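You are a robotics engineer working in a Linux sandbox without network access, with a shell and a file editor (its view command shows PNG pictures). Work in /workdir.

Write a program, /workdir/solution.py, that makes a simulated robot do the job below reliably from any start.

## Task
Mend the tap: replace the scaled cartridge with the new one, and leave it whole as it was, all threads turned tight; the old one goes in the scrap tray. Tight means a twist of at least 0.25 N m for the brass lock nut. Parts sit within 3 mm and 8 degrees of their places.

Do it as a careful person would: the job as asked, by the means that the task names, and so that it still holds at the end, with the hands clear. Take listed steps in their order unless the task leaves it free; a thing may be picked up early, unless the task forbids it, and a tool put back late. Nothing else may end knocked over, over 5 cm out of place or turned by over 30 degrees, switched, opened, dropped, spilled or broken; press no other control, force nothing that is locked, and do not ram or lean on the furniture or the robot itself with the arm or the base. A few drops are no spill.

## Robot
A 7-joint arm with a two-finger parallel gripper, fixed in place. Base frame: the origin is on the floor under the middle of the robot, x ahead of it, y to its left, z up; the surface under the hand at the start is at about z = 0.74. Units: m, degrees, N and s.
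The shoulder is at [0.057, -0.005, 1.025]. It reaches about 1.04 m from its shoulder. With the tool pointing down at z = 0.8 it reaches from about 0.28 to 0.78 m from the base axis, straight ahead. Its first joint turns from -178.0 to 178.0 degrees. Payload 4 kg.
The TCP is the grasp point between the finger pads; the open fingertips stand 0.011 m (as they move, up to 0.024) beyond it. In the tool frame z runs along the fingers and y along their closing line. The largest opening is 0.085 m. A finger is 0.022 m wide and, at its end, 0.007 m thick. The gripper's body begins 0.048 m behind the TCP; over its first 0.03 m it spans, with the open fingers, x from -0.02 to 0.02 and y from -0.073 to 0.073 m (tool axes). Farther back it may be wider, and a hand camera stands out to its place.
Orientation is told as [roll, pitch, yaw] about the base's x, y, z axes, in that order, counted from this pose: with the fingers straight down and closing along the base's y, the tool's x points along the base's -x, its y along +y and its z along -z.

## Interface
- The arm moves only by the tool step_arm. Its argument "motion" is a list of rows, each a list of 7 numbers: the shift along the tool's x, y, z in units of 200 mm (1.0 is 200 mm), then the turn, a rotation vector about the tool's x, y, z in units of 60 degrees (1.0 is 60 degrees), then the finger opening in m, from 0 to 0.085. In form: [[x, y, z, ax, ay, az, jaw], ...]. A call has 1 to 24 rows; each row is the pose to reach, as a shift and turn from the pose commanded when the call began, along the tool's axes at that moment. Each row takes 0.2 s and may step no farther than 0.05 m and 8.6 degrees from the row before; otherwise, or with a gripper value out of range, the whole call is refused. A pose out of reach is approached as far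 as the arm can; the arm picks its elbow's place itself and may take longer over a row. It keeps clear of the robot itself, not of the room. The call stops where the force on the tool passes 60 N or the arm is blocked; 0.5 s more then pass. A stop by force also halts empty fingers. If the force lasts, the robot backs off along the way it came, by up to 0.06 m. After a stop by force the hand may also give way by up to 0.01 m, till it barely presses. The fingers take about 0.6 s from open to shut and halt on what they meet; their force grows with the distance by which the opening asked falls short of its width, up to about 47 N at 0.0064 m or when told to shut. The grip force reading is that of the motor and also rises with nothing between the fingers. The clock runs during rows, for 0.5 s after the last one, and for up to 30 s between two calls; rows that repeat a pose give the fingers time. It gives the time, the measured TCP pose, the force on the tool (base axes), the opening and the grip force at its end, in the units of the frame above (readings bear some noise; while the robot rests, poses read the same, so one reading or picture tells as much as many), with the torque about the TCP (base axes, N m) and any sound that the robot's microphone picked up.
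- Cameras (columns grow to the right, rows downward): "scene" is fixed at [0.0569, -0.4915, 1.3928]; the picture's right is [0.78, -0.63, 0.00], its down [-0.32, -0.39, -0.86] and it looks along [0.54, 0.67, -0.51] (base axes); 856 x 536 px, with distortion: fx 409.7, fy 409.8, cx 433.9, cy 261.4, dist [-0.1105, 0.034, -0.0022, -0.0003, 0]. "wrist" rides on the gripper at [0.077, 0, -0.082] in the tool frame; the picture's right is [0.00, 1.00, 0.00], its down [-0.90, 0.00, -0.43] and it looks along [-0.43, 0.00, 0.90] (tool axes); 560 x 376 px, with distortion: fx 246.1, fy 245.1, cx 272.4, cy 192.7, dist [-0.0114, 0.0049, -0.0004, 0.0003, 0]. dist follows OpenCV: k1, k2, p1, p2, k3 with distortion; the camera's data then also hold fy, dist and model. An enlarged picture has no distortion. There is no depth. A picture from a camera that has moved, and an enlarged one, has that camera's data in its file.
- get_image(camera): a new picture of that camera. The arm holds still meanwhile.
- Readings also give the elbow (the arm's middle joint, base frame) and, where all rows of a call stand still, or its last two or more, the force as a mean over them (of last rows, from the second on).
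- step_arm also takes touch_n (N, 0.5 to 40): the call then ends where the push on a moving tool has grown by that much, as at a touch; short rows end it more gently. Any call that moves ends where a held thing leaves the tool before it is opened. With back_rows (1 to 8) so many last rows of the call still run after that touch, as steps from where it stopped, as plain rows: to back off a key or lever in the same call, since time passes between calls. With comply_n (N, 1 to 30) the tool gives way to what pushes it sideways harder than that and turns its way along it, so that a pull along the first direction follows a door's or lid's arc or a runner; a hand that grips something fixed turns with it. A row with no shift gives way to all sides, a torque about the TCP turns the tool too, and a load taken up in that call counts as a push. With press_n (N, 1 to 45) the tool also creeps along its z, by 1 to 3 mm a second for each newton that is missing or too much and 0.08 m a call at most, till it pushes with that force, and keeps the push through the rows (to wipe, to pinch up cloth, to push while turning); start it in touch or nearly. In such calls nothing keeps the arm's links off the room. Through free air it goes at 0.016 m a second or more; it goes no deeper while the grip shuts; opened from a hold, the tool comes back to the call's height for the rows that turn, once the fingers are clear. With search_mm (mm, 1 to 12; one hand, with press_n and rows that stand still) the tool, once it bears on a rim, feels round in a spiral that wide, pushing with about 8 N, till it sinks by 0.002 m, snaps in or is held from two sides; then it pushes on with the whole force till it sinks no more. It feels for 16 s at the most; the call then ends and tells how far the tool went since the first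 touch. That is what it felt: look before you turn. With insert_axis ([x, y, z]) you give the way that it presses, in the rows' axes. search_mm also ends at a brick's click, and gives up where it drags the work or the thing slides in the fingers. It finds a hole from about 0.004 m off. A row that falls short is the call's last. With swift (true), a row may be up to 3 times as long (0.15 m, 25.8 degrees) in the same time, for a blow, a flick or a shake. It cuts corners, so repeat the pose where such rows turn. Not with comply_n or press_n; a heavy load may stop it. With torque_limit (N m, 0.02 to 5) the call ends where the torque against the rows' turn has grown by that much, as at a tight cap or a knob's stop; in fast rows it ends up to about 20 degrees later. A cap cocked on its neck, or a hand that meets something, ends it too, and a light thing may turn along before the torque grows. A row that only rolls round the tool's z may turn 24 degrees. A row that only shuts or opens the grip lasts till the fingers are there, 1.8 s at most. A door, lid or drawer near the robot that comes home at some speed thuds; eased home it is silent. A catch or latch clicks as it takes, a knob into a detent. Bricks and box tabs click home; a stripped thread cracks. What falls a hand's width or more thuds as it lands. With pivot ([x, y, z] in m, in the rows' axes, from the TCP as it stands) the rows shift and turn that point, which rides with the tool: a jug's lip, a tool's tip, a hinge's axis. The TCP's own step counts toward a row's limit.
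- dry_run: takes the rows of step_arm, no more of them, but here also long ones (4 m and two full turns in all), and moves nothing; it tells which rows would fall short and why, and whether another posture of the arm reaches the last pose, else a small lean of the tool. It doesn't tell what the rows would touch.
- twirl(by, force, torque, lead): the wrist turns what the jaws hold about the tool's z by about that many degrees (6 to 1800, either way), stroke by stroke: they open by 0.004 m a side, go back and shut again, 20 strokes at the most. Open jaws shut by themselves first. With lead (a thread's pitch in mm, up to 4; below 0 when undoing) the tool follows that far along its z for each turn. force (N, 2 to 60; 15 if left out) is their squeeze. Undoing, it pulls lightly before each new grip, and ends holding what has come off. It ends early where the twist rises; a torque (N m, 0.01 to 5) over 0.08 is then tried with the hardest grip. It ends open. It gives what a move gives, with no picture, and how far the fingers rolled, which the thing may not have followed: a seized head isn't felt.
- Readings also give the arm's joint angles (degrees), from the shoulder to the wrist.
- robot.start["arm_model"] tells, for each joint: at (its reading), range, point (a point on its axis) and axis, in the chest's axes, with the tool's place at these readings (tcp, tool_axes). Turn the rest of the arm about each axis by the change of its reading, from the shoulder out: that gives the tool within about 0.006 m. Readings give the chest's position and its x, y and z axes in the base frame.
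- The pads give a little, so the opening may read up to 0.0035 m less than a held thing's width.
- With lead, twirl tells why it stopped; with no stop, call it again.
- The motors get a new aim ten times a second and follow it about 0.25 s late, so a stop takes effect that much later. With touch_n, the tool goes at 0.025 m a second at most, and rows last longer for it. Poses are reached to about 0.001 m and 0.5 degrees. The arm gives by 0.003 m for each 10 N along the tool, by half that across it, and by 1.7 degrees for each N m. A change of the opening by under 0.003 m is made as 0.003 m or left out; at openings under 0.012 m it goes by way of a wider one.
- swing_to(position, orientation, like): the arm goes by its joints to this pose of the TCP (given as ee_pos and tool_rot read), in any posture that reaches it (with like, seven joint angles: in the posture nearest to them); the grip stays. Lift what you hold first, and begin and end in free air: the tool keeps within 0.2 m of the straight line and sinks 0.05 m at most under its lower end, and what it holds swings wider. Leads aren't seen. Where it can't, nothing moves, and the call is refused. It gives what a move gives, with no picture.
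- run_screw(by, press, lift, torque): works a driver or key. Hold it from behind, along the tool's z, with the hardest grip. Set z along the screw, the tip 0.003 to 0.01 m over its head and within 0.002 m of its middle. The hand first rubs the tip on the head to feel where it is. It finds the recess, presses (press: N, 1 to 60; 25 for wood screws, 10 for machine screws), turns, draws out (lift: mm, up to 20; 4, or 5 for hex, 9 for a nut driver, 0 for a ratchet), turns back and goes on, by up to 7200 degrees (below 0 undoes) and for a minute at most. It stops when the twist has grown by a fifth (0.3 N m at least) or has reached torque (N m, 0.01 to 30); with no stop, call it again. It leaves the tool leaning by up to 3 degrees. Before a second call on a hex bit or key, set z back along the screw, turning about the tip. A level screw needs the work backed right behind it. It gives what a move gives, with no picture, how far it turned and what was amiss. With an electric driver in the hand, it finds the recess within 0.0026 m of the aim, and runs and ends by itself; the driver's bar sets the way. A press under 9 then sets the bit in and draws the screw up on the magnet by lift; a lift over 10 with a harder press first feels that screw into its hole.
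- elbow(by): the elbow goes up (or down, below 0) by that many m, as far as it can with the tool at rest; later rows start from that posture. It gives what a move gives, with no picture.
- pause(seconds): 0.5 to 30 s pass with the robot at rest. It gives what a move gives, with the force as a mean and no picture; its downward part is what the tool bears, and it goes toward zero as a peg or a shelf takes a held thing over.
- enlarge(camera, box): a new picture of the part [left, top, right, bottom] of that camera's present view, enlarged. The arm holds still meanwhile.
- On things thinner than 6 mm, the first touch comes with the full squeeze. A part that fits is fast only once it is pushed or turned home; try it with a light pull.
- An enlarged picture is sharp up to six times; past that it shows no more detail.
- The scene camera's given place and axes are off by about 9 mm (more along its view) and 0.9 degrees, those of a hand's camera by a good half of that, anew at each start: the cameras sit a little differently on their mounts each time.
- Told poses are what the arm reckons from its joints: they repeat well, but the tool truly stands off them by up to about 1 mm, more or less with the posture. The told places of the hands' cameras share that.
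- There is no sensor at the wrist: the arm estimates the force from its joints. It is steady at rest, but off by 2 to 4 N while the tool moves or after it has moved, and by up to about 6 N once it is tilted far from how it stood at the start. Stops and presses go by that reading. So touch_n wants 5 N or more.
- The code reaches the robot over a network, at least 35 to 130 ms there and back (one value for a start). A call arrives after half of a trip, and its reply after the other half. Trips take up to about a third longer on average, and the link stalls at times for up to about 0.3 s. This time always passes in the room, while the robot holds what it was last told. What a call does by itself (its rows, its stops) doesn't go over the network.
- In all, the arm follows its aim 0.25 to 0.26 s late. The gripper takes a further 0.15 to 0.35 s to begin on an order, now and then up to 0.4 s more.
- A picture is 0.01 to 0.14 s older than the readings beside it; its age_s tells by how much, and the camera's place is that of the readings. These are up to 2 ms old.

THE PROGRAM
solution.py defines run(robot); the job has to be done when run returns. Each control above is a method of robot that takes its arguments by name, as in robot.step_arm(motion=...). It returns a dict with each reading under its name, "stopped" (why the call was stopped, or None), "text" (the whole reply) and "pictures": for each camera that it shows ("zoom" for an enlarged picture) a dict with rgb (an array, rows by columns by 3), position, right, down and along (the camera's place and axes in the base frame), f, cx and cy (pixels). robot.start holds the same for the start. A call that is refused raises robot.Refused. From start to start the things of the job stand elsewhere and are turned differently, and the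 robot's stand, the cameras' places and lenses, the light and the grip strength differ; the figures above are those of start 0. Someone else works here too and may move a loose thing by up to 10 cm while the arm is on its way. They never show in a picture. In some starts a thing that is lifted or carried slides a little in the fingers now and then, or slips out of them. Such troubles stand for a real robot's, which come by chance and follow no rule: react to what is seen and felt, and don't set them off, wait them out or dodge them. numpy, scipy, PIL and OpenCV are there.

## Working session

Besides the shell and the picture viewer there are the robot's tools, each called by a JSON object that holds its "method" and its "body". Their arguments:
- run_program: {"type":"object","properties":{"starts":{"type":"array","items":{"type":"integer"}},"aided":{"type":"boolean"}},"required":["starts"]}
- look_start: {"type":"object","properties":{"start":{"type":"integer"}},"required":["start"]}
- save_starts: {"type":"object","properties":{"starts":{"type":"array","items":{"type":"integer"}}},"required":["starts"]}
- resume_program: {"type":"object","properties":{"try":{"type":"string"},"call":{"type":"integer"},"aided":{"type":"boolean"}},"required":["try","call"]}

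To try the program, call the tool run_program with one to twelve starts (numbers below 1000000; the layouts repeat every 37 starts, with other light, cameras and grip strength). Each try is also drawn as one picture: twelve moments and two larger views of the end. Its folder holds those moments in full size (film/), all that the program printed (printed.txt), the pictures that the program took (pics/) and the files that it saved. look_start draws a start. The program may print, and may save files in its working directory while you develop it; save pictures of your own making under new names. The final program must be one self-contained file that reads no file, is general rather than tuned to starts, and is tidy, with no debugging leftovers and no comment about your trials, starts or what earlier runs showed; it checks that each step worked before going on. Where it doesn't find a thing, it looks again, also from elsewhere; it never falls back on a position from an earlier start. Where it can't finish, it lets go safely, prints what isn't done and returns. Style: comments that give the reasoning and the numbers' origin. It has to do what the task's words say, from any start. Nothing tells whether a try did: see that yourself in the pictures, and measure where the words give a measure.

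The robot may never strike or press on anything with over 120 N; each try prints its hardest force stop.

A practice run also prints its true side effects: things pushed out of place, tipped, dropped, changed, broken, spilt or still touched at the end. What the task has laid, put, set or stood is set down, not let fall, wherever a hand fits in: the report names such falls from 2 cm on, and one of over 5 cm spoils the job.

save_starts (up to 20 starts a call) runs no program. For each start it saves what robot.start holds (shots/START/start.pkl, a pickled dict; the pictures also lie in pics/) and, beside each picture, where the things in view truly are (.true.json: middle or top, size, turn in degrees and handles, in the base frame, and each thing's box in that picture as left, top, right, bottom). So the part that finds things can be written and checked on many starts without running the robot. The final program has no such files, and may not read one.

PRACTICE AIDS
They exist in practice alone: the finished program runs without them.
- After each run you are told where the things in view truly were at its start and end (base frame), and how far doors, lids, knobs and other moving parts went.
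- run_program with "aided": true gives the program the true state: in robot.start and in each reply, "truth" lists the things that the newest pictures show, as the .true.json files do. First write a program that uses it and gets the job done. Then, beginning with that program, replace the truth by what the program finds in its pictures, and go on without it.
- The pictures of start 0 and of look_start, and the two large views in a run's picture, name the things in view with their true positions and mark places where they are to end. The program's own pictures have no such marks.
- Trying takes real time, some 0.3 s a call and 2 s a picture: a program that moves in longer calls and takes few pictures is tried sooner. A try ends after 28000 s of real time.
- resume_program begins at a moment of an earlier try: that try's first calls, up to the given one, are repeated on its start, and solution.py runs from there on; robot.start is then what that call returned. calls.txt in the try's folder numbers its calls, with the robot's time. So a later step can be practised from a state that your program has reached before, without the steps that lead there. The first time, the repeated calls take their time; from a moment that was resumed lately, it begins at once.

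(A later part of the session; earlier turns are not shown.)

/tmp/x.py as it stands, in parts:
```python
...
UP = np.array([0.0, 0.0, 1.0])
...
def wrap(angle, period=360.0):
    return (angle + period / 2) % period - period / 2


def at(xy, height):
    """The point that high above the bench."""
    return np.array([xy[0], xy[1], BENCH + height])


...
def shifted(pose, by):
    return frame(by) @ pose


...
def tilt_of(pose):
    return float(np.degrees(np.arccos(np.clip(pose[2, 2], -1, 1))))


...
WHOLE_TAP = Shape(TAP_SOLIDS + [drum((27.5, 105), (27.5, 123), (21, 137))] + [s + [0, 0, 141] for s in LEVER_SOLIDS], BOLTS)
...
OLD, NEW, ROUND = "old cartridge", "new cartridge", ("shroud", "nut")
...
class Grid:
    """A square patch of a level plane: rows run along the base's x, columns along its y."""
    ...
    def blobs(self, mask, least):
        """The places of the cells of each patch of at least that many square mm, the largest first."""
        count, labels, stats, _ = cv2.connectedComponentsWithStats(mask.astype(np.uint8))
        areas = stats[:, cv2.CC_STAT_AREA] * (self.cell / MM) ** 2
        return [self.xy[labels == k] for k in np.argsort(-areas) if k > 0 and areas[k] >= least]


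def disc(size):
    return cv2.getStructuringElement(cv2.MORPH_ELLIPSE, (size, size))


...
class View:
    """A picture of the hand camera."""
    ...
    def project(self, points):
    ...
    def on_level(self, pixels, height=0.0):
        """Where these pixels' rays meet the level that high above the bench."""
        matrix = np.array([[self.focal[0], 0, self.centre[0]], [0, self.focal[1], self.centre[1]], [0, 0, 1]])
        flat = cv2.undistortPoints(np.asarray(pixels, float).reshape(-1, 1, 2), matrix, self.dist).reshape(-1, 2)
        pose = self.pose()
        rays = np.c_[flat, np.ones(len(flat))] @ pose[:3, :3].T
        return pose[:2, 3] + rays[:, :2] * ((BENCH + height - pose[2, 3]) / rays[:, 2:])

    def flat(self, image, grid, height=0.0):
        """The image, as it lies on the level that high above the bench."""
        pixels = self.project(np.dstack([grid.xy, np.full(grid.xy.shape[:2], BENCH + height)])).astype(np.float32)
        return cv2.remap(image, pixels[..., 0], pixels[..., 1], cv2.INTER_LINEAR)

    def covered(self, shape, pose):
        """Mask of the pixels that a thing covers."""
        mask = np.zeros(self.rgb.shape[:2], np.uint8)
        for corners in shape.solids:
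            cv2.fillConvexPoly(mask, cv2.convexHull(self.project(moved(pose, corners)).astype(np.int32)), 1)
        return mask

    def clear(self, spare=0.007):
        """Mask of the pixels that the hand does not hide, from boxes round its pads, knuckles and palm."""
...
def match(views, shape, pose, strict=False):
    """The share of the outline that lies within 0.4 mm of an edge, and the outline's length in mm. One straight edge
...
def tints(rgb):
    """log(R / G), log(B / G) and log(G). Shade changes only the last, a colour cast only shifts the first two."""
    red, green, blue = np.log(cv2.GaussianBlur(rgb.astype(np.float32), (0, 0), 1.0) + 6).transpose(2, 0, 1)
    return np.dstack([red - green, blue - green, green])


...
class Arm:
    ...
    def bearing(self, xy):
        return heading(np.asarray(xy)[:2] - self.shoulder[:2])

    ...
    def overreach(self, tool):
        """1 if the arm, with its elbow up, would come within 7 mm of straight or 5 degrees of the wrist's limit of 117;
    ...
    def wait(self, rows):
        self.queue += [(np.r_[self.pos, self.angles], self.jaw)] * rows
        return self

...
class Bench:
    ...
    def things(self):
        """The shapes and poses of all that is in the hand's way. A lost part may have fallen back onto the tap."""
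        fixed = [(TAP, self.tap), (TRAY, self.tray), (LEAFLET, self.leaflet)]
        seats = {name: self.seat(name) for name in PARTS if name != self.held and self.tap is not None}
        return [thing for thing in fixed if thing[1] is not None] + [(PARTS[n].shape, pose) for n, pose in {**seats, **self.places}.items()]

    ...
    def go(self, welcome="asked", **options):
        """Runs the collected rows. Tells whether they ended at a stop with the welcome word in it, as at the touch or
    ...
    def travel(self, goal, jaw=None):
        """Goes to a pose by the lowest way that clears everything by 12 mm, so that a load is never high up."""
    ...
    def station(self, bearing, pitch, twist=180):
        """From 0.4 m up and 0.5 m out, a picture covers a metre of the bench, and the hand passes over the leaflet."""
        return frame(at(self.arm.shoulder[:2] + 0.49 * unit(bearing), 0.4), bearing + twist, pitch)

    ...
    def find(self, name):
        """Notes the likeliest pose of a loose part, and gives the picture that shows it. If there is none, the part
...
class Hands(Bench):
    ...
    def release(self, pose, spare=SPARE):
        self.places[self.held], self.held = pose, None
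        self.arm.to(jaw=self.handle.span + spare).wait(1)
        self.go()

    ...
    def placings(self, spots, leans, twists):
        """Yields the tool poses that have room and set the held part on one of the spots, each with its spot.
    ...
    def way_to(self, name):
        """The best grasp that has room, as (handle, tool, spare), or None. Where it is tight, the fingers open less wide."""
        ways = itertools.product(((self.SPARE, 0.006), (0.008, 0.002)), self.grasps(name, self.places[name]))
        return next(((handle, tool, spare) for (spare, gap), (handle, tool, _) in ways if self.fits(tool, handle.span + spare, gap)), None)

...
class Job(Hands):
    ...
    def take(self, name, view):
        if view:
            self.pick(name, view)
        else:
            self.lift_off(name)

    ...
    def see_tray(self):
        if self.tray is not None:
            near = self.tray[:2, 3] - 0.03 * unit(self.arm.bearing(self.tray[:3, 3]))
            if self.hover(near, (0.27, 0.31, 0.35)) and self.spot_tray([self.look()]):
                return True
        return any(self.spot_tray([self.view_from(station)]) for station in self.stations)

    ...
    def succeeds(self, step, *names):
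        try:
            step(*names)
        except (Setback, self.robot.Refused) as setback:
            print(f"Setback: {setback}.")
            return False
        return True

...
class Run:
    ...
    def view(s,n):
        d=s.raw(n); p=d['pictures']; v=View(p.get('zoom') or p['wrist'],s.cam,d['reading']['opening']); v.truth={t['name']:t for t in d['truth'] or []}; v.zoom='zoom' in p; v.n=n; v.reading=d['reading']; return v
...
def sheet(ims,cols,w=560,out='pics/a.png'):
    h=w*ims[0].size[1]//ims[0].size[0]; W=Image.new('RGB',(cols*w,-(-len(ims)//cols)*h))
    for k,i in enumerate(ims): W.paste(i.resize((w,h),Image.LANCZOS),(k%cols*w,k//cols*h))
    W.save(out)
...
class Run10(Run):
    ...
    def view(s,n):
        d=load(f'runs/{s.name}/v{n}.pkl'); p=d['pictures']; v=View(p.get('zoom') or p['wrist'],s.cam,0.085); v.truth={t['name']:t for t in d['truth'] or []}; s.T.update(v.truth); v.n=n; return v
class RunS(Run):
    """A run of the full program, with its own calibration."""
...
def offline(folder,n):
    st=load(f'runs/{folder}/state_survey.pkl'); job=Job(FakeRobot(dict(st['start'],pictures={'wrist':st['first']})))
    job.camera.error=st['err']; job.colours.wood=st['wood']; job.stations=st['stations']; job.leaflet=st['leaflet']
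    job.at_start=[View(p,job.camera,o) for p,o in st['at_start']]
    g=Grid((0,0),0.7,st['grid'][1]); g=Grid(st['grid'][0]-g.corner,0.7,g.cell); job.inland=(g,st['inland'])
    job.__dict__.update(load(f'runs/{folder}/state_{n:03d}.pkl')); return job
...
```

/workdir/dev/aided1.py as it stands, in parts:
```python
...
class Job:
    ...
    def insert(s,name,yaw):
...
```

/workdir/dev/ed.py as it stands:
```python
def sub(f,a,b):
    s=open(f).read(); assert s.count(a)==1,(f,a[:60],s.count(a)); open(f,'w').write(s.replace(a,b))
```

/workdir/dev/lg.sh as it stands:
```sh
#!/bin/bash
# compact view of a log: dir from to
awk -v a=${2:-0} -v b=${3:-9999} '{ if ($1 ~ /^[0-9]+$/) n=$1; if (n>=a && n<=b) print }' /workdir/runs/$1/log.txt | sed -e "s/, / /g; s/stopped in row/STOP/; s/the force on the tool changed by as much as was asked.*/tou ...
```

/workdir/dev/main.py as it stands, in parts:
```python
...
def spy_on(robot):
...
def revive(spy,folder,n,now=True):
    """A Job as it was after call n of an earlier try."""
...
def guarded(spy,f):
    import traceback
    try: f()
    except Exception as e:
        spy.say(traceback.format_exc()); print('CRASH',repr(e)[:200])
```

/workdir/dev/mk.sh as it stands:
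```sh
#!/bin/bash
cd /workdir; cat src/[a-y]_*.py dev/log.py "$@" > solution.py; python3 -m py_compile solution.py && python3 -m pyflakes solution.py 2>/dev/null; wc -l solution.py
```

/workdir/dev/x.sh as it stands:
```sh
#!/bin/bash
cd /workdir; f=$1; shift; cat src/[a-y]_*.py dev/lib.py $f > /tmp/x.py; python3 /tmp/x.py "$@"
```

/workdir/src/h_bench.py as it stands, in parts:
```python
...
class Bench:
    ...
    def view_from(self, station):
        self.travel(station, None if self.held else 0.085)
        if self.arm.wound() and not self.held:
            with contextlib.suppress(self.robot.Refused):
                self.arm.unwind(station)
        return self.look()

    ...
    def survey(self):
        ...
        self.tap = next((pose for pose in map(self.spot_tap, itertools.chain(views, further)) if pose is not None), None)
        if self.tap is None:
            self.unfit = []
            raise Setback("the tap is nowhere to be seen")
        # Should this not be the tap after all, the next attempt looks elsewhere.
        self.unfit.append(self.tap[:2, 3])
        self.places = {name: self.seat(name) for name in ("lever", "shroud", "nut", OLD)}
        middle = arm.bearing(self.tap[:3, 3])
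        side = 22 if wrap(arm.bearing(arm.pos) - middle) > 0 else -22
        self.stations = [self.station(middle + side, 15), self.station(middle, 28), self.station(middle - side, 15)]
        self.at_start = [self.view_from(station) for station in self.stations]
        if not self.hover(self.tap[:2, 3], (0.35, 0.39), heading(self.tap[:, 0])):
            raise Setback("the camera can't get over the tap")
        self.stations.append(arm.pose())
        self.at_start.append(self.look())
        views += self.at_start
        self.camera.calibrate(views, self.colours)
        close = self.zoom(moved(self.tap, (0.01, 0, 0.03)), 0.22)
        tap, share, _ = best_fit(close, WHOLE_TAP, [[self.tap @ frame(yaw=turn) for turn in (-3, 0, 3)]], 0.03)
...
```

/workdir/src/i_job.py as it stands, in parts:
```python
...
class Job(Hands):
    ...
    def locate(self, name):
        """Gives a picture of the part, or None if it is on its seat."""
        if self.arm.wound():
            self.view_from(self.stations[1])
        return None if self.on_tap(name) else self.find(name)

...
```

View /workdir/pics/a.png

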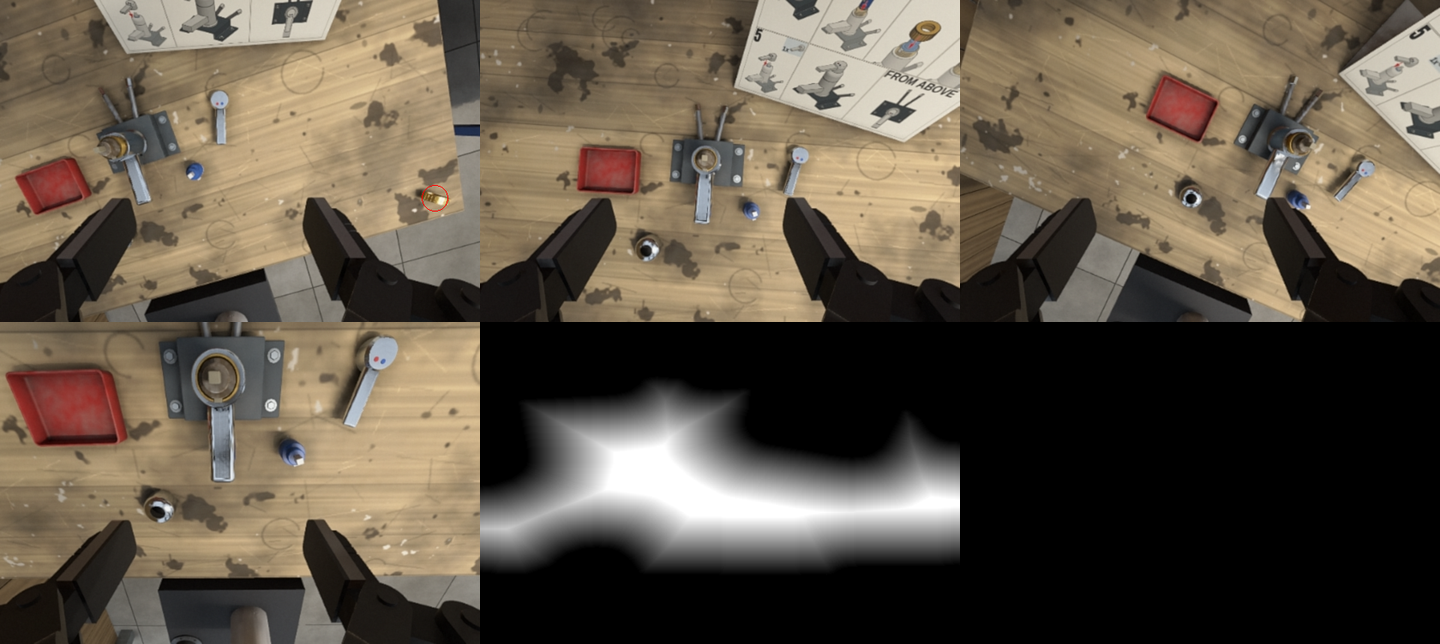

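```bash
cd /workdir && export OMP_NUM_THREADS=1 && cat > dev/t_far2.py <<'E'
name='039_start150'
job=offline(name,52); R=RunS(name)
views=[R.view(k) for k in (83,85,87,89)]
for v in views: v.camera=job.camera
self=job; now,then=views[0],job.at_start[0]
grid=Grid(self.tap[:3,3],0.7,0.002)
known = np.max([now.covered(shape, pose) for shape, pose in self.things() + [(WHOLE_TAP, self.tap)]], axis=0)
valid = now.flat(now.clear() * (1 - cv2.dilate(known, disc(7))), grid, 0.0) * then.flat(then.clear(), grid, 0.0)
valid = cv2.erode(valid, disc(5)) * (self.inland[1][self.inland[0].cells(grid.xy)].T > 0) > 0
change = now.flat(tints(now.rgb), grid) - then.flat(tints(then.rgb), grid)
change = np.abs(change - np.median(change[valid], axis=0)) @ [1.0, 1.0, 0.6]
mask = cv2.morphologyEx(((change > 0.25) & valid).astype(np.uint8), cv2.MORPH_CLOSE, disc(7))
a=now.flat(now.rgb,grid); b=a.copy(); b[~valid]//=3; b[mask>0]=(255,0,0)
Image.fromarray(np.hstack([a[::-1,::-1],b[::-1,::-1]])).save('pics/a.png')
for cells in grid.blobs(cv2.morphologyEx(mask, cv2.MORPH_OPEN, disc(3)), 100):
    xy=now.on_level(now.project(at(cells.mean(axis=0), 0)), 0.015)[0]; print(len(cells),xy,self.inland[1][self.inland[0].cells(xy)])
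E
dev/x.sh dev/t_far2.py
```

```text
(no output)
```

View /workdir/pics/a.png

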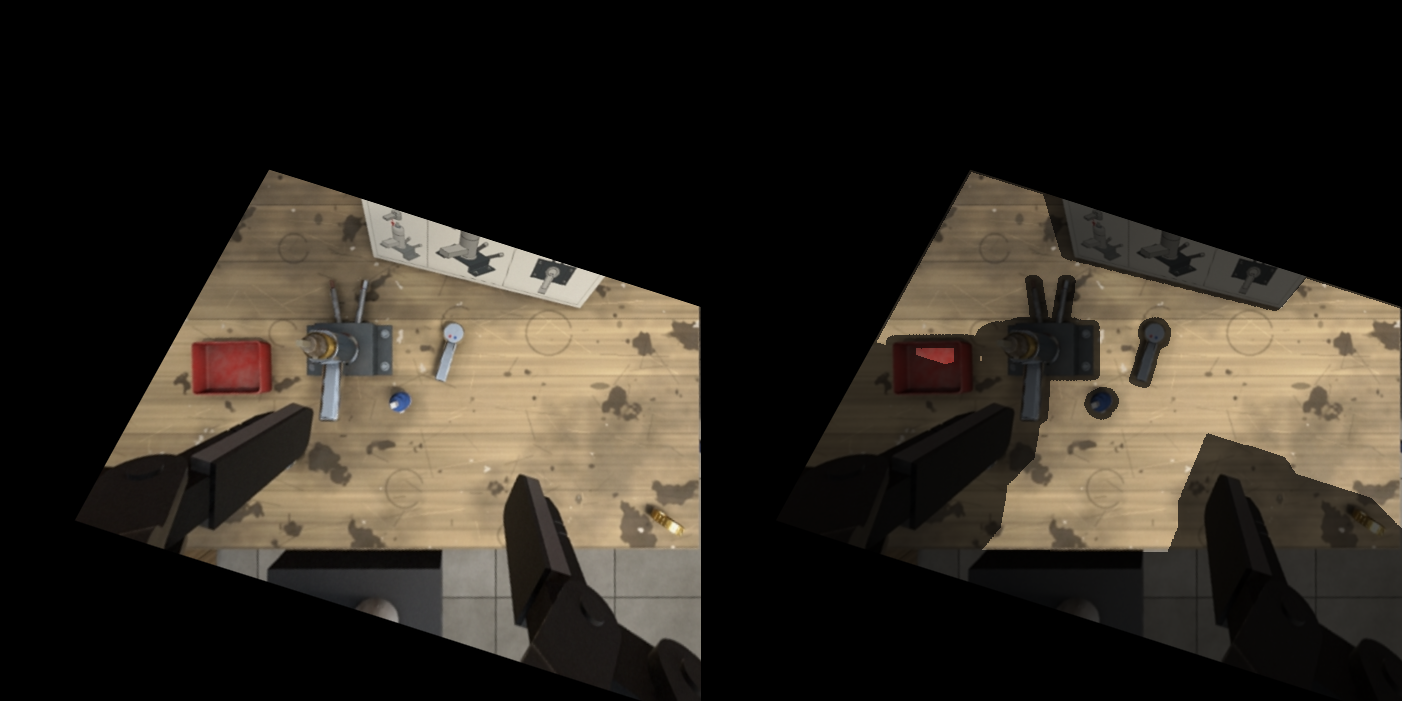

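```bash
cd /workdir && export OMP_NUM_THREADS=1 && cat > dev/t_cov.py <<'E'
def fake(job,tool):
    v=View(job.at_start[0].picture,job.camera,0.085); v.tool=tool; v.told=tool@job.camera.in_tool; return v
opts={'base':[], 'b55':[(55,10,180),(-55,10,180)], 'b50':[(50,5,180),(-50,5,180)],'t':[(30,20,270),(-30,20,90)],'t2':[(35,15,260),(-35,15,100)],'t3':[(22,25,270),(-22,25,90)],'t4':[(40,10,270),(-40,10,90)],'t5':[(35,25,280),(-35,25,80)]}
res={k:[] for k in opts}; ims=[]
for d in sorted(glob.glob('runs/03[89]_start*')):
    name=d[5:]; n=int(sorted(glob.glob(d+'/state_0*.pkl'))[0][-7:-4]); job=offline(name,n)
    grid=Grid(job.tap[:3,3],0.7,0.01); fw=(grid.xy-job.tap[:2,3])@job.tap[:2,0]; r=np.linalg.norm(grid.xy-job.arm.shoulder[:2],axis=2)
    want=(fw<0.385)&(r>0.25)&(r<0.85); mid=job.arm.bearing(job.tap[:3,3])
    for k,more in opts.items():
        seen=np.zeros_like(want)
        for t in job.stations+[job.station(mid+b,p,tw) for b,p,tw in more]:
            v=fake(job,t); seen|=cv2.erode(v.flat(v.clear(),grid),disc(5))>0
            if job.arm.overreach(t): print('over',k)
        res[k].append((seen&want).sum()/want.sum())
        if name.endswith('150'): ims.append(Image.fromarray(np.dstack([want*200,seen*200,want*0]).astype(np.uint8)[::-1,::-1]))
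for k in res: print(k,np.round(np.mean(res[k]),3),np.round(np.min(res[k]),3))
sheet(ims,4,280)
E
dev/x.sh dev/t_cov.py
```

```text
base 0.911 0.849
b55 0.995 0.983
b50 0.994 0.982
t 0.983 0.954
t2 0.983 0.954
t3 0.984 0.955
t4 0.979 0.944
t5 0.996 0.983
```

View /workdir/pics/a.png

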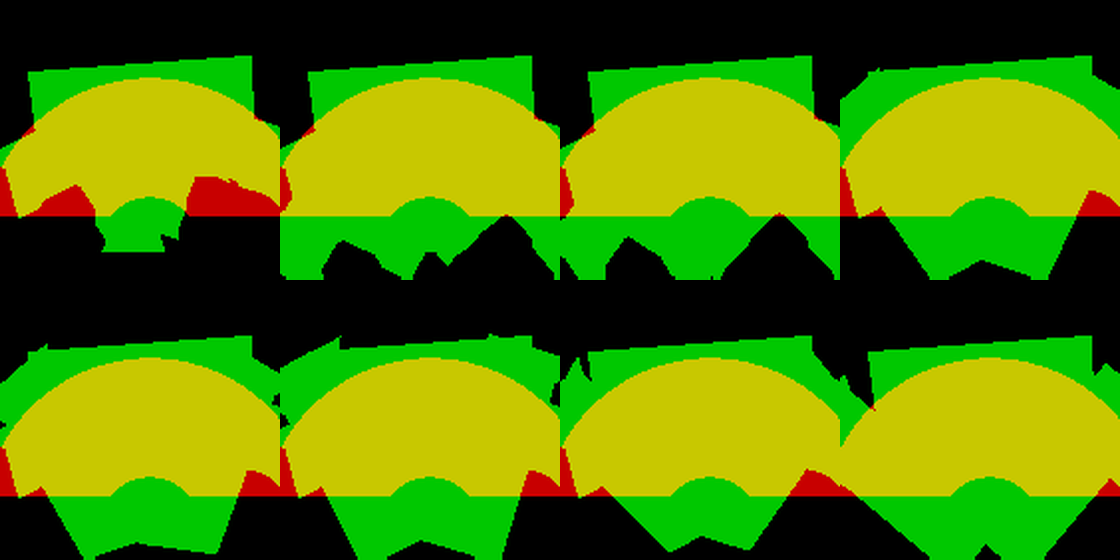

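```bash
cd /workdir && cat > /tmp/e.py <<'E'
import sys; sys.path.insert(0,'dev')
from ed import sub
sub('src/h_bench.py','''        side = 22 if wrap(arm.bearing(arm.pos) - middle) > 0 else -22
        self.stations = [self.station(middle + side, 15), self.station(middle, 28), self.station(middle - side, 15)]
''','''        side = 1 if wrap(arm.bearing(arm.pos) - middle) > 0 else -1
        # The outer two show the bench's front corners, which the fingers hide from the others.
        self.stations = [self.station(middle + side * turn, pitch) for turn, pitch in ((50, 5), (22, 15), (0, 28), (-22, 15), (-50, 5))]
''')
sub('src/i_job.py','self.view_from(self.stations[1])','self.view_from(self.stations[2])')
E
python3 /tmp/e.py; grep -n "stations" src/*.py | cut -c1-160; cat runs/039_start145/printed.txt; dev/lg.sh 039_start145 28 125 170 | grep -v "^   fit\|dry" | head -120
```

```text
src/h_bench.py:23:        self.stations, self.at_start = [], []
src/h_bench.py:208:        self.stations = [self.station(middle + side * turn, pitch) for turn, pitch in ((50, 5), (22, 15), (0, 28), (-22, 15), (-50, 5))]
src/h_bench.py:209:        self.at_start = [self.view_from(station) for station in self.stations]
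src/h_bench.py:212:        self.stations.append(arm.pose())
src/h_bench.py:259:        """Where the bench looks other than it did from the same stations at the start, apart from known things."""
src/h_bench.py:358:        views, looks = [self.view_from(station) for station in self.stations], []
src/i_job.py:464:            self.view_from(self.stations[2])
src/i_job.py:515:        return any(self.spot_tray([self.view_from(station)]) for station in self.stations)
src/i_job.py:610:        self.travel(self.stations[-1], 0.085)
[32] MONKEY drops shroud off at [468.0, -64.0, 195.0]
[34] Setback: the shroud slipped out of the fingers.
[55] Setback: the fingers didn't find the shroud.
[95] Setback: the shroud slipped out of the fingers.
[147] Setback: the shroud slipped out of the fingers.
[168] Setback: the fingers didn't find the shroud.
[220] Setback: the shroud slipped out of the fingers.
[241] Setback: the fingers didn't find the shroud.
[294] Setback: the shroud slipped out of the fingers.
[346] Setback: the shroud slipped out of the fingers.
[398] Setback: the shroud slipped out of the fingers.
[419] Setback: the fingers didn't find the shroud.
[471] Setback: the shroud slipped out of the fingers.
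[488] Not done: take the shroud off; take the nut off; put the old cartridge in the tray; put the new cartridge on; put the nut on; put the shroud on; put the lever on; check the tap.
28 run_ t60.9 n2 [648.0 0.6 130.1] [0.3 12.1 -179.7] F [0.08 0.26 -0.5] Tz 0 op 54.8 36 q7 -1  
29 run_ t62.8 n6 [649.0 1.0 141.6] [0.3 12.1 -179.7] F [-0.71 -1.45 -1.17] Tz -0.02 op 54.8 37 q7 -1  ['heard: pop']
30 run_ t64.6 n6 [647.7 1.3 190.5] [0.3 12.1 -179.7] F [1.2 1.4 -1.7] Tz -0.21 op 54.8 36 q7 -1  
   note regard [0.507] [-0.2 -0.1 -0.2] [0 0.6 0]
  T dome shroud [0.65 0.001 0.922] -90.0 tilt 0 [0.905 0.938]
32 run_ t67.4 n9 [468.4 -64.5 195.2] [0.1 12.6 170.3] F [0.7 -0.5 0] Tz -0.13 op 68.9 0 q7 0  ['heard: thud']
>>> MONKEY drops shroud off at [468.0 -64.0 195.0]
33 run_ t69.2 n2 [468.3 -64.0 195.0] [0.1 12.5 170.3] F [1.77 -0.57 -1.37] Tz -0.09 op 0 30 q7 0  
34 run_ t70.1 n2 [468.3 -64.0 195.0] [0.1 12.5 170.3] F [1.87 -0.75 -1.51] Tz -0.09 op 0 30 q7 -1  
>>> Setback: the shroud slipped out of the fingers.
35 run_ t72.6 n6 [468.2 -64.1 245.7] [0.1 12.6 170.3] F [1.5 0.9 -1.8] Tz -0.3 op 0 30 q7 -1 {'touch_n': 20} 
36 run_ t74.5 n6 [417.5 93.4 139.7] [-0.2 -0.1 -165.0] F [1.05 -0.98 -0.81] Tz -0.08 op 85.1 0 q7 -4  
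   found lever True
  T mixer lever [0.454 0.103 0.756] -75.0 tilt 0 [0.74 0.771]
38 run_ t78.0 n6 [488.1 -118.5 138.6] [-0.2 -0.2 164.6] F [1.79 -1.27 -0.81] Tz 0.07 op 85.1 0 q7 2  
   found new cartridge True
  T new cartridge [0.562 -0.14 0.775] -113.0 tilt 0 [0.74 0.811]
40 run_ t80.4 n7 [512.9 -188.7 400.0] [-0.2 14.7 157.4] F [1.59 0.61 -0.87] Tz -0.18 op 85.1 0 q7 2  
42 run_ t82.3 n6 [550.5 -4.9 400.2] [0.1 27.9 179.3] F [2.54 -0.37 -1.0] Tz -0.09 op 85.1 0 q7 -1  
44 run_ t84.1 n6 [516.6 179.1 400.1] [-0.2 15.0 -158.8] F [2.0 -0.15 -1.03] Tz -0.01 op 85.1 0 q7 -3  
46 run_ t86.2 n7 [578.1 -5.1 268.9] [-0.1 0 179.2] F [1.01 -0.14 -2.09] Tz 0.06 op 85.1 0 q7 -2  
48 run_ t91.3 n8 [361.1 -170.0 139.7] [-0.2 -0.1 150.5] F [1.7 0.69 -2.31] Tz 0 op 85.1 0 q7 4  
50 run_ t96.3 n8 [573.0 1.1 248.7] [0 0 180.0] F [0.32 -1.19 -0.86] Tz 0 op 85.1 0 q7 -2  
   found shroud False
  T dome shroud [0.345 -0.157 0.731] 97.0 tilt 94 [0.693 0.77]
52 run_ t102.1 n5 [647.4 0.5 174.6] [0.1 11.4 179.9] F [0.73 0.39 -0.41] Tz -0.02 op 73.3 0 q7 -3  
53 run_ t104.7 n6 [647.8 0.6 128.8] [0.1 11.4 179.9] F [2.0 -0.3 1.6] Tz 0.2 op 73.3 0 q7 -4 {'touch_n': 7} 
54 run_ t106.7 n2 [647.7 0.6 128.9] [0 11.7 179.9] F [2.2 -0.37 0.11] Tz -0.11 op 48.0 37 q7 -4  
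55 run_ t108.1 n2 [647.7 0.6 128.9] [0 11.7 179.9] F [2.38 0.18 -0.64] Tz -0.05 op 73.3 0 q7 -4  
>>> Setback: the fingers didn't find the shroud.
56 run_ t110.6 n6 [648.1 0.2 179.5] [-0.1 11.7 179.9] F [-0.9 -0.9 -0.7] Tz -0.12 op 73.3 0 q7 -3 {'touch_n': 20} 
57 run_ t113.5 n11 [417.4 95.2 139.5] [-0.2 0.1 -166.6] F [1.32 -1.54 -1.34] Tz 0.15 op 85.1 0 q7 -7  
   found lever True
  T mixer lever [0.454 0.103 0.756] -75.0 tilt 0 [0.74 0.771]
59 run_ t116.9 n7 [489.0 -120.0 139.1] [0 -0.3 164.5] F [1.83 -0.1 -1.49] Tz 0.05 op 85.1 0 q7 0  
   found new cartridge True
  T new cartridge [0.562 -0.14 0.775] -113.0 tilt 0 [0.74 0.811]
61 run_ t119.4 n7 [513.1 -188.8 400.6] [-0.1 14.9 157.5] F [1.74 -0.55 -0.43] Tz -0.09 op 85.1 0 q7 1  
63 run_ t121.2 n6 [549.7 -5.0 399.9] [-0.1 27.9 179.4] F [1.43 -0.81 0.24] Tz 0.07 op 85.1 0 q7 0  
65 run_ t123.1 n6 [516.1 178.9 400.6] [-0.2 15.1 -158.8] F [2.42 -0.44 -0.67] Tz 0.08 op 85.1 0 q7 -4  
67 run_ t125.2 n7 [578.4 -5.4 268.7] [-0.1 0.1 179.8] F [1.43 -1.36 -0.99] Tz 0.06 op 85.1 0 q7 -3  
69 run_ t130.3 n8 [281.3 -117.3 138.7] [0 -0.2 152.2] F [1.85 -0.21 -1.68] Tz -0.03 op 85.1 0 q7 1  
71 run_ t135.2 n8 [572.4 0.9 248.3] [-0.1 -0.1 -179.8] F [1.75 -1.73 -0.29] Tz 0.01 op 85.1 0 q7 -3  
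   found shroud True
  T dome shroud [0.341 -0.152 0.726] 97.0 tilt 91 [0.687 0.764]
73 run_ t140.7 n8 [273.8 -111.9 139.2] [0 -0.1 152.7] F [1.04 -1.37 -1.81] Tz -0.02 op 85.1 0 q7 1  
   found shroud True
  T dome shroud [0.341 -0.152 0.726] 97.0 tilt 91 [0.687 0.764]
75 run_ t143.7 n3 [276.7 -112.2 139.0] [0 -0.1 152.8] F [2.43 -0.39 -0.51] Tz 0.04 op 85.1 0 q7 1  
77 run_ t147.4 n9 [512.9 -188.7 400.0] [-0.1 15.0 157.3] F [0.83 -0.3 -0.57] Tz -0.16 op 85.1 0 q7 0  
79 run_ t149.2 n6 [549.8 -5.1 400.3] [-0.2 27.8 179.3] F [1.83 -1.45 -1.21] Tz -0.07 op 85.1 0 q7 0  
81 run_ t151.1 n6 [515.6 178.7 400.1] [0 14.9 -158.4] F [1.46 -2.15 -2.64] Tz 0.12 op 85.1 0 q7 -4  
83 run_ t153.2 n7 [578.2 -5.4 268.9] [-0.3 0.2 179.7] F [1.9 -0.84 -1.25] Tz -0.02 op 85.1 0 q7 -4  
85 run_ t158.3 n8 [280.3 -117.4 139.0] [-0.2 -0.1 152.2] F [0.38 -0.87 -2.59] Tz -0.03 op 85.1 0 q7 1  
87 run_ t162.5 n8 [573.0 0.6 249.0] [0 0 -179.8] F [1.54 -1.33 -0.24] Tz -0.07 op 85.1 0 q7 -5  
   found shroud True
  T dome shroud [0.341 -0.152 0.726] 97.0 tilt 91 [0.687 0.764]
89 run_ t168.9 n8 [338.9 -147.7 56.1] [0.2 -0.1 98.2] F [0.97 -1.05 -1.01] Tz -0.02 op 53.2 0 q7 -44  
   note look_again [0.3999 115.4328] [0 15.4 0.7] [1.8 0 0]
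91 run_ t171.7 n6 [340.9 -162.6 24.3] [0.3 -0.1 96.7] F [1.0 -1.7 -1.0] Tz 0.18 op 53.2 0 q7 -41 {'touch_n': 7} 
92 run_ t173.3 n2 [342.9 -162.6 25.0] [0.1 0 97.1] F [3.01 -1.1 -0.39] Tz 0.27 op 31.7 37 q7 -41  
94 run_ t174.3 n2 [340.3 -162.8 54.0] [0.2 0 96.6] F [0.1 -0.8 -1.7] Tz -0.13 op 0 28 q7 -42  ['STOP 2: the held thing left the tool; the commanded pose is now the measur
95 run_ t175.2 n2 [340.2 -162.8 54.1] [0.1 0 96.5] F [0.79 -2.25 -1.88] Tz -0.1 op 0 28 q7 -42  
>>> Setback: the shroud slipped out of the fingers.
96 run_ t177.8 n6 [340.0 -163.2 103.9] [0 0 96.6] F [1.1 -0.5 -2.2] Tz -0.15 op 0 28 q7 -45 {'touch_n': 20} 
97 run_ t180.8 n12 [417.1 96.0 138.2] [0.1 -0.3 -166.2] F [1.39 -1.81 -0.56] Tz -0.04 op 85.1 0 q7 -10  
   found lever True
  T mixer lever [0.454 0.103 0.756] -75.0 tilt 0 [0.74 0.771]
99 run_ t184.3 n7 [489.1 -119.7 138.5] [0 -0.3 164.7] F [0.24 0.25 -1.41] Tz -0.04 op 85.1 0 q7 -3  
   found new cartridge True
  T new cartridge [0.562 -0.14 0.775] -113.0 tilt 0 [0.74 0.811]
101 run_ t186.8 n7 [512.9 -188.2 400.0] [0 14.9 157.7] F [0.28 -0.72 -0.98] Tz -0.04 op 85.1 0 q7 0  
103 run_ t188.6 n6 [550.4 -4.4 399.7] [0 27.7 179.5] F [1.77 -1.5 -1.77] Tz 0.02 op 85.1 0 q7 -1  
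105 run_ t190.6 n6 [515.8 179.5 400.1] [-0.1 14.8 -158.3] F [2.85 -1.75 -0.89] Tz 0.02 op 85.1 0 q7 -5  
107 run_ t192.7 n7 [578.2 -4.4 268.4] [0 0.2 179.3] F [1.53 -1.23 -3.17] Tz 0.01 op 85.1 0 q7 -6  
109 run_ t197.8 n8 [281.0 -117.0 138.8] [0.1 -0.2 152.2] F [0.92 -1.27 -1.64] Tz 0 op 85.1 0 q7 -1  
111 run_ t202.6 n8 [572.8 1.4 248.5] [0.2 -0.2 -179.7] F [0.92 -1.79 -0.6] Tz -0.01 op 85.1 0 q7 -6  
   found shroud True
  T dome shroud [0.341 -0.152 0.726] 97.0 tilt 91 [0.687 0.764]
113 run_ t208.9 n8 [278.2 -111.9 138.7] [0.1 -0.1 153.0] F [1.01 -1.59 -1.87] Tz 0 op 85.1 0 q7 -1  
115 run_ t213.1 n9 [513.3 -187.9 399.1] [0.1 14.9 157.7] F [1.1 0.68 -1.55] Tz -0.18 op 85.1 0 q7 -2  
117 run_ t215.0 n6 [550.3 -4.1 399.4] [0 27.7 179.6] F [1.29 -0.83 -0.95] Tz -0.03 op 85.1 0 q7 -2  
119 run_ t216.8 n6 [515.8 179.3 399.4] [-0.1 14.9 -158.6] F [1.58 -0.92 -0.19] Tz -0.04 op 85.1 0 q7 -6  
121 run_ t218.9 n7 [577.9 -4.7 268.0] [-0.1 -0.2 179.6] F [2.32 0.11 -0.85] Tz 0.05 op 85.1 0 q7 -7  
123 run_ t224.0 n8 [280.0 -116.5 138.3] [0 -0.2 152.2] F [2.3 -0.62 -1.16] Tz -0.04 op 85.1 0 q7 -1  
125 run_ t229.0 n8 [572.5 1.3 248.2] [0.1 -0.1 -179.7] F [1.7 -1.47 0.02] Tz -0.06 op 85.1 0 q7 -7  
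   found shroud True
  T dome shroud [0.341 -0.152 0.726] 97.0 tilt 91 [0.687 0.764]
```

```bash
cd /workdir && cat dev/e_sunk.py; ls runs | awk -F_ '{print $1}' | uniq -c | tr '\n' ' '; grep -l "sunk\|SUNK" runs/*/printed.txt runs/*/log.txt 2>/dev/null | head; cat dev/e_nudge.py
```

```text
CASES={116:('026_start116',233,(0.685,-0.188)),112:('026_start112',22,(0.256,0.287)),119:('026_start119',23,(0.33,0.43))}
def run(robot):
    spy=spy_on(robot); f,n,xy=CASES[CASE]; job=revive(spy,f,n); job.places.pop('shroud',None); guarded(spy,lambda: test(job,spy,np.array(xy)))
RESTS=[Rest(90,0,0.0425),Rest(90,0,0.030)]+PARTS['shroud'].rests
def see(job,spy,xy):
    job.hover(xy,(0.22,0.26)); v=job.zoom(at(xy,0.01),0.17); spy.tell('shroud')
    t=[t for n,t in spy.truth.items() if 'shroud' in n][0]; xy=np.array(t['centre'][:2])
    for r in RESTS[:3]: best_fit(v,SHROUD,[job.rest_poses('shroud',r,xy)],0.02)
    p,s,l=best_fit(v,SHROUD,[job.rest_poses('shroud',r,xy) for r in (RESTS[:1] if t['centre'][2]<0.73 else RESTS[1:])],0.02)
    return p,t
def test(job,spy,xy):
    arm=job.arm
    for how in ('x','y','-y','yaw','roll'):
        p,t=see(job,spy,xy); xy=SHROUD.middle(p)[:2]
        if t['centre'][2]>0.754: print('free now'); return
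        ax=heading(p[:2,2]); w=0.03
        tool=min((frame(at(xy,0.0015+reach_of_tips(w)),y) for y in (ax+90,ax-90)),key=lambda t:abs(arm.twist(t)-180))
        job.travel(shifted(tool,0.04*UP),w+0.025)
        arm.to(tool,step=0.01).wait(1); spy.say('#### ',how,arm.run(touch_n=9))
        arm.to(jaw=0.0).wait(2); arm.run()
        for k in range(6):
            d={'x':tool[:3,0],'y':tool[:3,1],'-y':-tool[:3,1]}.get(how)
            if d is not None: arm.to(arm.pos+0.004*d,step=0.002).wait(2)
            elif how=='yaw': arm.to(yaw=arm.angles[0]+4,turn=2).wait(2)
            else: arm.to(arm.pose()@frame((0,0,-0.038))@frame(roll=3)@frame((0,0,0.038)),turn=2).wait(2)
            st=arm.run()
            if k%3==2 or st: job.zoom(arm.here()-0.02*UP,0.11); spy.tell('shroud')
            if arm.reading['opening']<0.01 or st: break
        arm.to(jaw=w+0.02).wait(2); arm.run(); arm.sync(); job.rise(0.05)
CASE=116
      1 002       1 004       1 005       1 006       1 007       1 008       1 009       6 010       4 011       1 012      12 013       4 014       3 015       3 016       8 017       1 018       6 019       6 020       1 021       8 022       1 024       1 025      12 026       1 027       1 028      10 029       1 030       1 035       1 036       1 037      10 038      10 039 def run(robot):
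    spy=spy_on(robot); job=revive(spy,'029_start128',375); guarded(spy,lambda: test(job,spy))
def test(job,spy):
    print(job.attempt(job.put_on,'lever'), job.attempt(job.inspect))
```

```bash
cd /workdir && for d in runs/0[23]*; do if [ -f $d/log.txt ]; then z=$(grep "T chrome dome shroud" $d/log.txt | sed 's/.*\[\([-0-9.]*\), \([-0-9.]*\), \([-0-9.]*\)\] \([-0-9.]*\) tilt \([0-9]*\).*/\3 \5/' | awk '$1<0.75 {printf "%s/%s ", $1,$2}' | tr ' ' '\n' | uniq | tr '\n' ' '); n=$(grep -c "shroud slipped" $d/log.txt); [ $n -gt 0 ] && echo "$(basename $d) slips $n : $z $(tail -1 $d/log.txt | cut -c1-25)"; fi; done
```

```text
026_start111 slips 1 : 0.743/96  >>> The tap is mended, an
026_start112 slips 1 : 0.725/90  >>> Not done: take the sh
026_start114 slips 1 :  >>> The tap is mended, an
026_start115 slips 2 :  >>> The tap is mended, an
026_start116 slips 2 : 0.747/57 0.725/90  >>> Not done: put the shr
026_start117 slips 1 :  >>> The tap is mended, an
026_start118 slips 1 :  >>> Not done: put the new
026_start119 slips 1 : 0.737/90 0.737/89  >>> Not done: take the sh
026_start120 slips 2 :  >>> The tap is mended, an
026_start121 slips 1 : 0.741/100 0.747/60  >>> The tap is mended, an
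029_start123 slips 1 :  >>> The tap is mended, an
029_start125 slips 1 :  >>> Not done: put the old
029_start127 slips 1 :  >>> The tap is mended, an
029_start128 slips 1 :  >>> Not done: put the lev
029_start130 slips 1 :  >>> The tap is mended, an
029_start131 slips 1 :  >>> Not done: put the new
038_start135 slips 1 :  >>> The tap is mended, an
038_start136 slips 1 :  >>> The tap is mended, an
038_start138 slips 2 :  >>> The tap is mended, an
038_start139 slips 1 :  >>> The tap is mended, an
038_start140 slips 2 :  >>> The tap is mended, an
038_start141 slips 1 :  >>> The tap is mended, an
039_start142 slips 2 :  >>> The tap is mended, an
039_start143 slips 1 :  >>> The tap is mended, an
039_start144 slips 1 :  >>> The tap is mended, an
039_start145 slips 8 : 0.731/94 0.726/91  >>> Not done: take the sh
039_start147 slips 1 :  >>> The tap is mended, an
039_start148 slips 1 : 0.747/55 0.747/56  >>> The tap is mended, an
039_start149 slips 1 :  >>> The tap is mended, an
039_start150 slips 1 :  >>> Not done: take the nu
```

```bash
cd /workdir && python3 - <<'E'
import glob,re,pickle,numpy as np
rows=[]
for d in sorted(glob.glob('runs/0[123]*')):
    try: L=open(d+'/log.txt').read().split('\n')
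    except: continue
    tap=None
    for i,l in enumerate(L):
        m=re.search(r'=== done survey True tap \[([-\d.]+), ([-\d.]+)',l)
        if m: tap=np.array([float(m[1]),float(m[2])])
        m=re.search(r'Setback: the (.*) slipped',l)
        if m and tap is not None and not any('MONKEY drops' in x for x in L[max(0,i-7):i]):
            prev=[x for x in L[max(0,i-4):i] if re.match(r'\d+ ',x)]
            x=[p for p in prev if 'left the tool' in p] or prev
            p=re.search(r'\[([-\d.]+) ([-\d.]+) ([-\d.]+)\]',x[0])
            if p:
                p=np.array([float(v) for v in p.groups()]); rows.append((d[5:],m[1],int(np.linalg.norm(p[:2]-tap)),int(p[2]),x[0].split()[1]))
for r in rows:
    if '145' not in r[0]: print(*r,end=' | ')
E
```

```text
016_start0 lever 180 54 rise | 016_start0 lever 127 189 put_on | 017_start55 lever 196 193 touch_down | 017_start55 new cartridge 154 195 put_on | 017_start57 lever 3 204 strain | 017_start57 lever 126 210 touch_down | 018_start24 lever 177 63 touch_down | 019_start0 nut 1 187 lift_clear | 019_start0 nut 269 57 touch_down | 026_start111 lever 1 188 run_ | 026_start115 nut 1 185 run_ | 026_start115 shroud 47 190 run_ | 026_start115 lever 81 191 run_ | 026_start116 shroud 212 187 run_ | 026_start117 lever 177 172 run_ | 026_start118 nut 0 187 run_ | 026_start121 lever 177 53 run_ | 029_start128 old cartridge 272 95 rise | 029_start129 lever 286 146 touch_down | 029_start129 lever 293 56 rise | 038_start137 nut 220 158 touch_down | 038_start138 shroud 10 196 rise | 038_start138 new cartridge 276 185 bring | 038_start138 new cartridge 250 197 bring | 038_start139 old cartridge 272 59 rise | 038_start139 shroud 211 87 bring | 038_start141 lever 198 193 touch_down | 038_start141 nut 1 188 lift_clear | 038_start141 lever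 82 188 touch_down | 039_start143 lever 198 195 run_ | 039_start149 nut 266 188 run_ | 
```

```bash
cd /workdir && ls runs/039_start142/state_*; grep -n "=== done\|MONKEY\|Setback" runs/039_start142/log.txt | cut -c1-120; grep -h "MONKEY drops old" runs/03[89]*/printed.txt runs/02*/printed.txt
```

```text
runs/039_start142/state_011.pkl
runs/039_start142/state_022.pkl
runs/039_start142/state_056.pkl
runs/039_start142/state_079.pkl
runs/039_start142/state_094.pkl
runs/039_start142/state_115.pkl
runs/039_start142/state_207.pkl
runs/039_start142/state_298.pkl
runs/039_start142/state_342.pkl
runs/039_start142/state_344.pkl
runs/039_start142/state_survey.pkl
11:=== done survey True tap [597.8, -49.3, 0.0]
25:=== done take_off lever True tap [597.8, -49.1, 0.0]
34:>>> MONKEY drops shroud off at [579.0, -69.0, 191.0]
37:>>> Setback: the shroud slipped out of the fingers.
69:=== done take_off shroud True tap [598.7, -49.2, 0.0]
94:=== done take_off nut True tap [598.7, -49.2, 0.0]
113:=== done scrap True tap [598.6, -49.2, 0.0]
140:=== done put_on new cartridge True tap [598.6, -49.2, 0.0]
153:>>> MONKEY drops nut on at [552.0, 166.0, 189.0]
156:>>> Setback: the nut slipped out of the fingers.
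254:=== done put_on nut True tap [599.1, -48.6, 0.0]
267:>>> MONKEY drops shroud on at [484.0, -155.0, 188.0]
270:>>> Setback: the shroud slipped out of the fingers.
311:>>> Setback: the shroud didn't come to rest where it should.
372:=== done put_on shroud True tap [599.1, -48.6, 0.0]
385:>>> MONKEY drops lever on at [491.0, 94.0, 170.0]
388:>>> Setback: the lever slipped out of the fingers.
428:=== done put_on lever True tap [599.1, -48.6, 0.0]
431:=== done inspect True tap [599.1, -48.6, 0.0]
[63] MONKEY drops old cartridge off [10. -5.  3.] [ -8. -12.]
[64] MONKEY drops old cartridge off [-2.  4.  3.] [-2. 10.]
[64] MONKEY drops old cartridge off [-6.  3.  3.] [ 4. -4.]
[204] MONKEY drops old cartridge off [-1.  4.  3.] [-1.  6.]
[81] MONKEY drops old cartridge off [-2.  1.  3.] [5. 6.]
[187] MONKEY drops old cartridge off [2. 2. 3.] [12. -2.]
[129] MONKEY drops old cartridge off [ 6. -0.  3.] [-7. -5.]
[144] MONKEY drops old cartridge off at [626.0, 173.0, 204.0]
[64] MONKEY drops old cartridge off at [591.0, 137.0, 206.0]
[81] MONKEY drops old cartridge off at [580.0, 1.0, 204.0]
[247] MONKEY drops old cartridge off at [292.0, -415.0, 204.0]
[110] MONKEY drops old cartridge off [-5.  2.  3.] [7. 5.]
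[79] MONKEY drops old cartridge off [3. 3. 3.] [-4. 10.]
[208] MONKEY drops old cartridge off [-5. -5.  3.] [-6.  0.]
[181] MONKEY drops old cartridge off [ 1. -5.  3.] [-0.  2.]
[132] MONKEY drops old cartridge off [8. 9. 3.] [-2.  6.]
[108] MONKEY drops old cartridge off [-5. -1.  3.] [ 4. -0.]
```

```bash
cd /workdir && cat > dev/e_fall.py <<'E'
def run(robot):
    spy=spy_on(robot); job=revive(spy,'039_start142',79); guarded(spy,lambda: test(job,spy))
def test(job,spy):
    job.take(OLD,None); job.see_tray()
    tool,_=next(job.placings([job.tray[:2,3]],[(0,0)],[180,150,210]))
    job.travel(shifted(tool,0.075*UP)); job.release(tool@job.in_hand); job.arm.wait(5); job.go(); job.places.pop(OLD)
    if AGAIN:
        view=job.find(OLD); print(job.way_to(OLD) is not None, tilt_of(job.places[OLD]))
        job.scrapped=lambda: False
        job.succeeds(job.scrap)
AGAIN=False
E
dev/mk.sh dev/main.py dev/e_fall.py; cat dev/main.py | head
```

```text
1847 solution.py
import warnings; warnings.filterwarnings("ignore",message="Gimbal")
def _a(p): return np.round(Rotation.from_matrix(p[:3,:3]).as_euler('xyz',degrees=True),1).tolist()
def _m(p,z=0): return np.round((p[:3,3]-[0,0,z])*1000,1).tolist()
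def spy_on(robot):
    import builtins
    spy=Spy(robot); g=globals(); bf=g['best_fit']
    def best(view,shape,*a,**k):
        p,s,l=bf(view,shape,*a,**k); nm=[n for n,v in g.items() if v is shape][0]
        spy.say('   fit',nm,round(s,2),*((_m(p,BENCH),_a(p),int(l)) if p is not None else ())); return p,s,l
    g['best_fit']=best
```

{"method": "resume_program", "body": {"try": "039_start142", "call": 79, "aided": true}}

```text
start 142: the program ran to its end; ended at 188 s after 11 calls; force stops 0; side effects: none; picture: runs/040_start142/film.png
truly, at the start (base frame, m): new cartridge middle [0.643, -0.25, 0.775], turned -153.0 degrees; chrome dome shroud middle [0.6, -0.05, 0.861], turned -90.0 degrees; chrome mixer lever middle [0.563, -0.05, 0.897], turned -90.0 degrees; scrap tray top [0.691, 0.153, 0.744], turned -124.0 degrees
truly, at the end (base frame, m): new cartridge middle [0.643, -0.25, 0.775], turned -153.0 degrees; brass lock nut middle [0.544, 0.221, 0.748], turned -5.0 degrees; chrome dome shroud middle [0.447, -0.192, 0.756], turned -113.0 degrees; chrome mixer lever middle [0.458, 0.087, 0.756], turned -77.0 degrees; scaled cartridge middle [0.691, 0.158, 0.779], turned 25.0 degrees; scrap tray top [0.691, 0.153, 0.744], turned -124.0 degrees; scrap tray middle [0.691, 0.153, 0.755], turned -124.0 degrees; mixer tap leaflet middle [0.866, -0.176, 0.873], turned -86.0 degrees
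```

```bash
cd /workdir && dev/lg.sh 040_start142 0 99 170 | tail -8; tail -5 runs/040_start142/printed.txt
```

```text
5 lift_clear t177.4 n5 [598.5 -47.8 193.2] [-0.1 0 84.8] F [-2.2 1.7 -0.3] Tz -0.14 op 23.9 50 q7 -88  
   note regard [0.5216] [0.3 -1.7 -0.7] [-0.1 0 0]
  T scaled cartridge [0.598 -0.049 0.906] -90.0 tilt 0 [0.871 0.942]
7 hover t181.8 n17 [584.7 127.1 188.3] [0.1 0 -166.1] F [0.22 0.24 -1.5] Tz 0.02 op 23.9 50 q7 -11  
   fit TRAY 0.41 [690.1 155.5 0] [0 0 56.1] 1066
9 test t184.5 n7 [688.7 158.1 141.0] [0.1 0 -166.1] F [-0.74 0.86 -0.38] Tz -0.01 op 23.9 50 q7 -8  
10 test t185.9 n2 [688.7 158.1 141.2] [0.1 0 -166.1] F [-0.9 0.79 -0.12] Tz 0 op 54.5 0 q7 -8  
11 test t187.5 n5 [688.6 158.1 141.1] [0.1 0 -166.1] F [-0.9 0.78 0.05] Tz -0.01 op 54.5 0 q7 -8  
```

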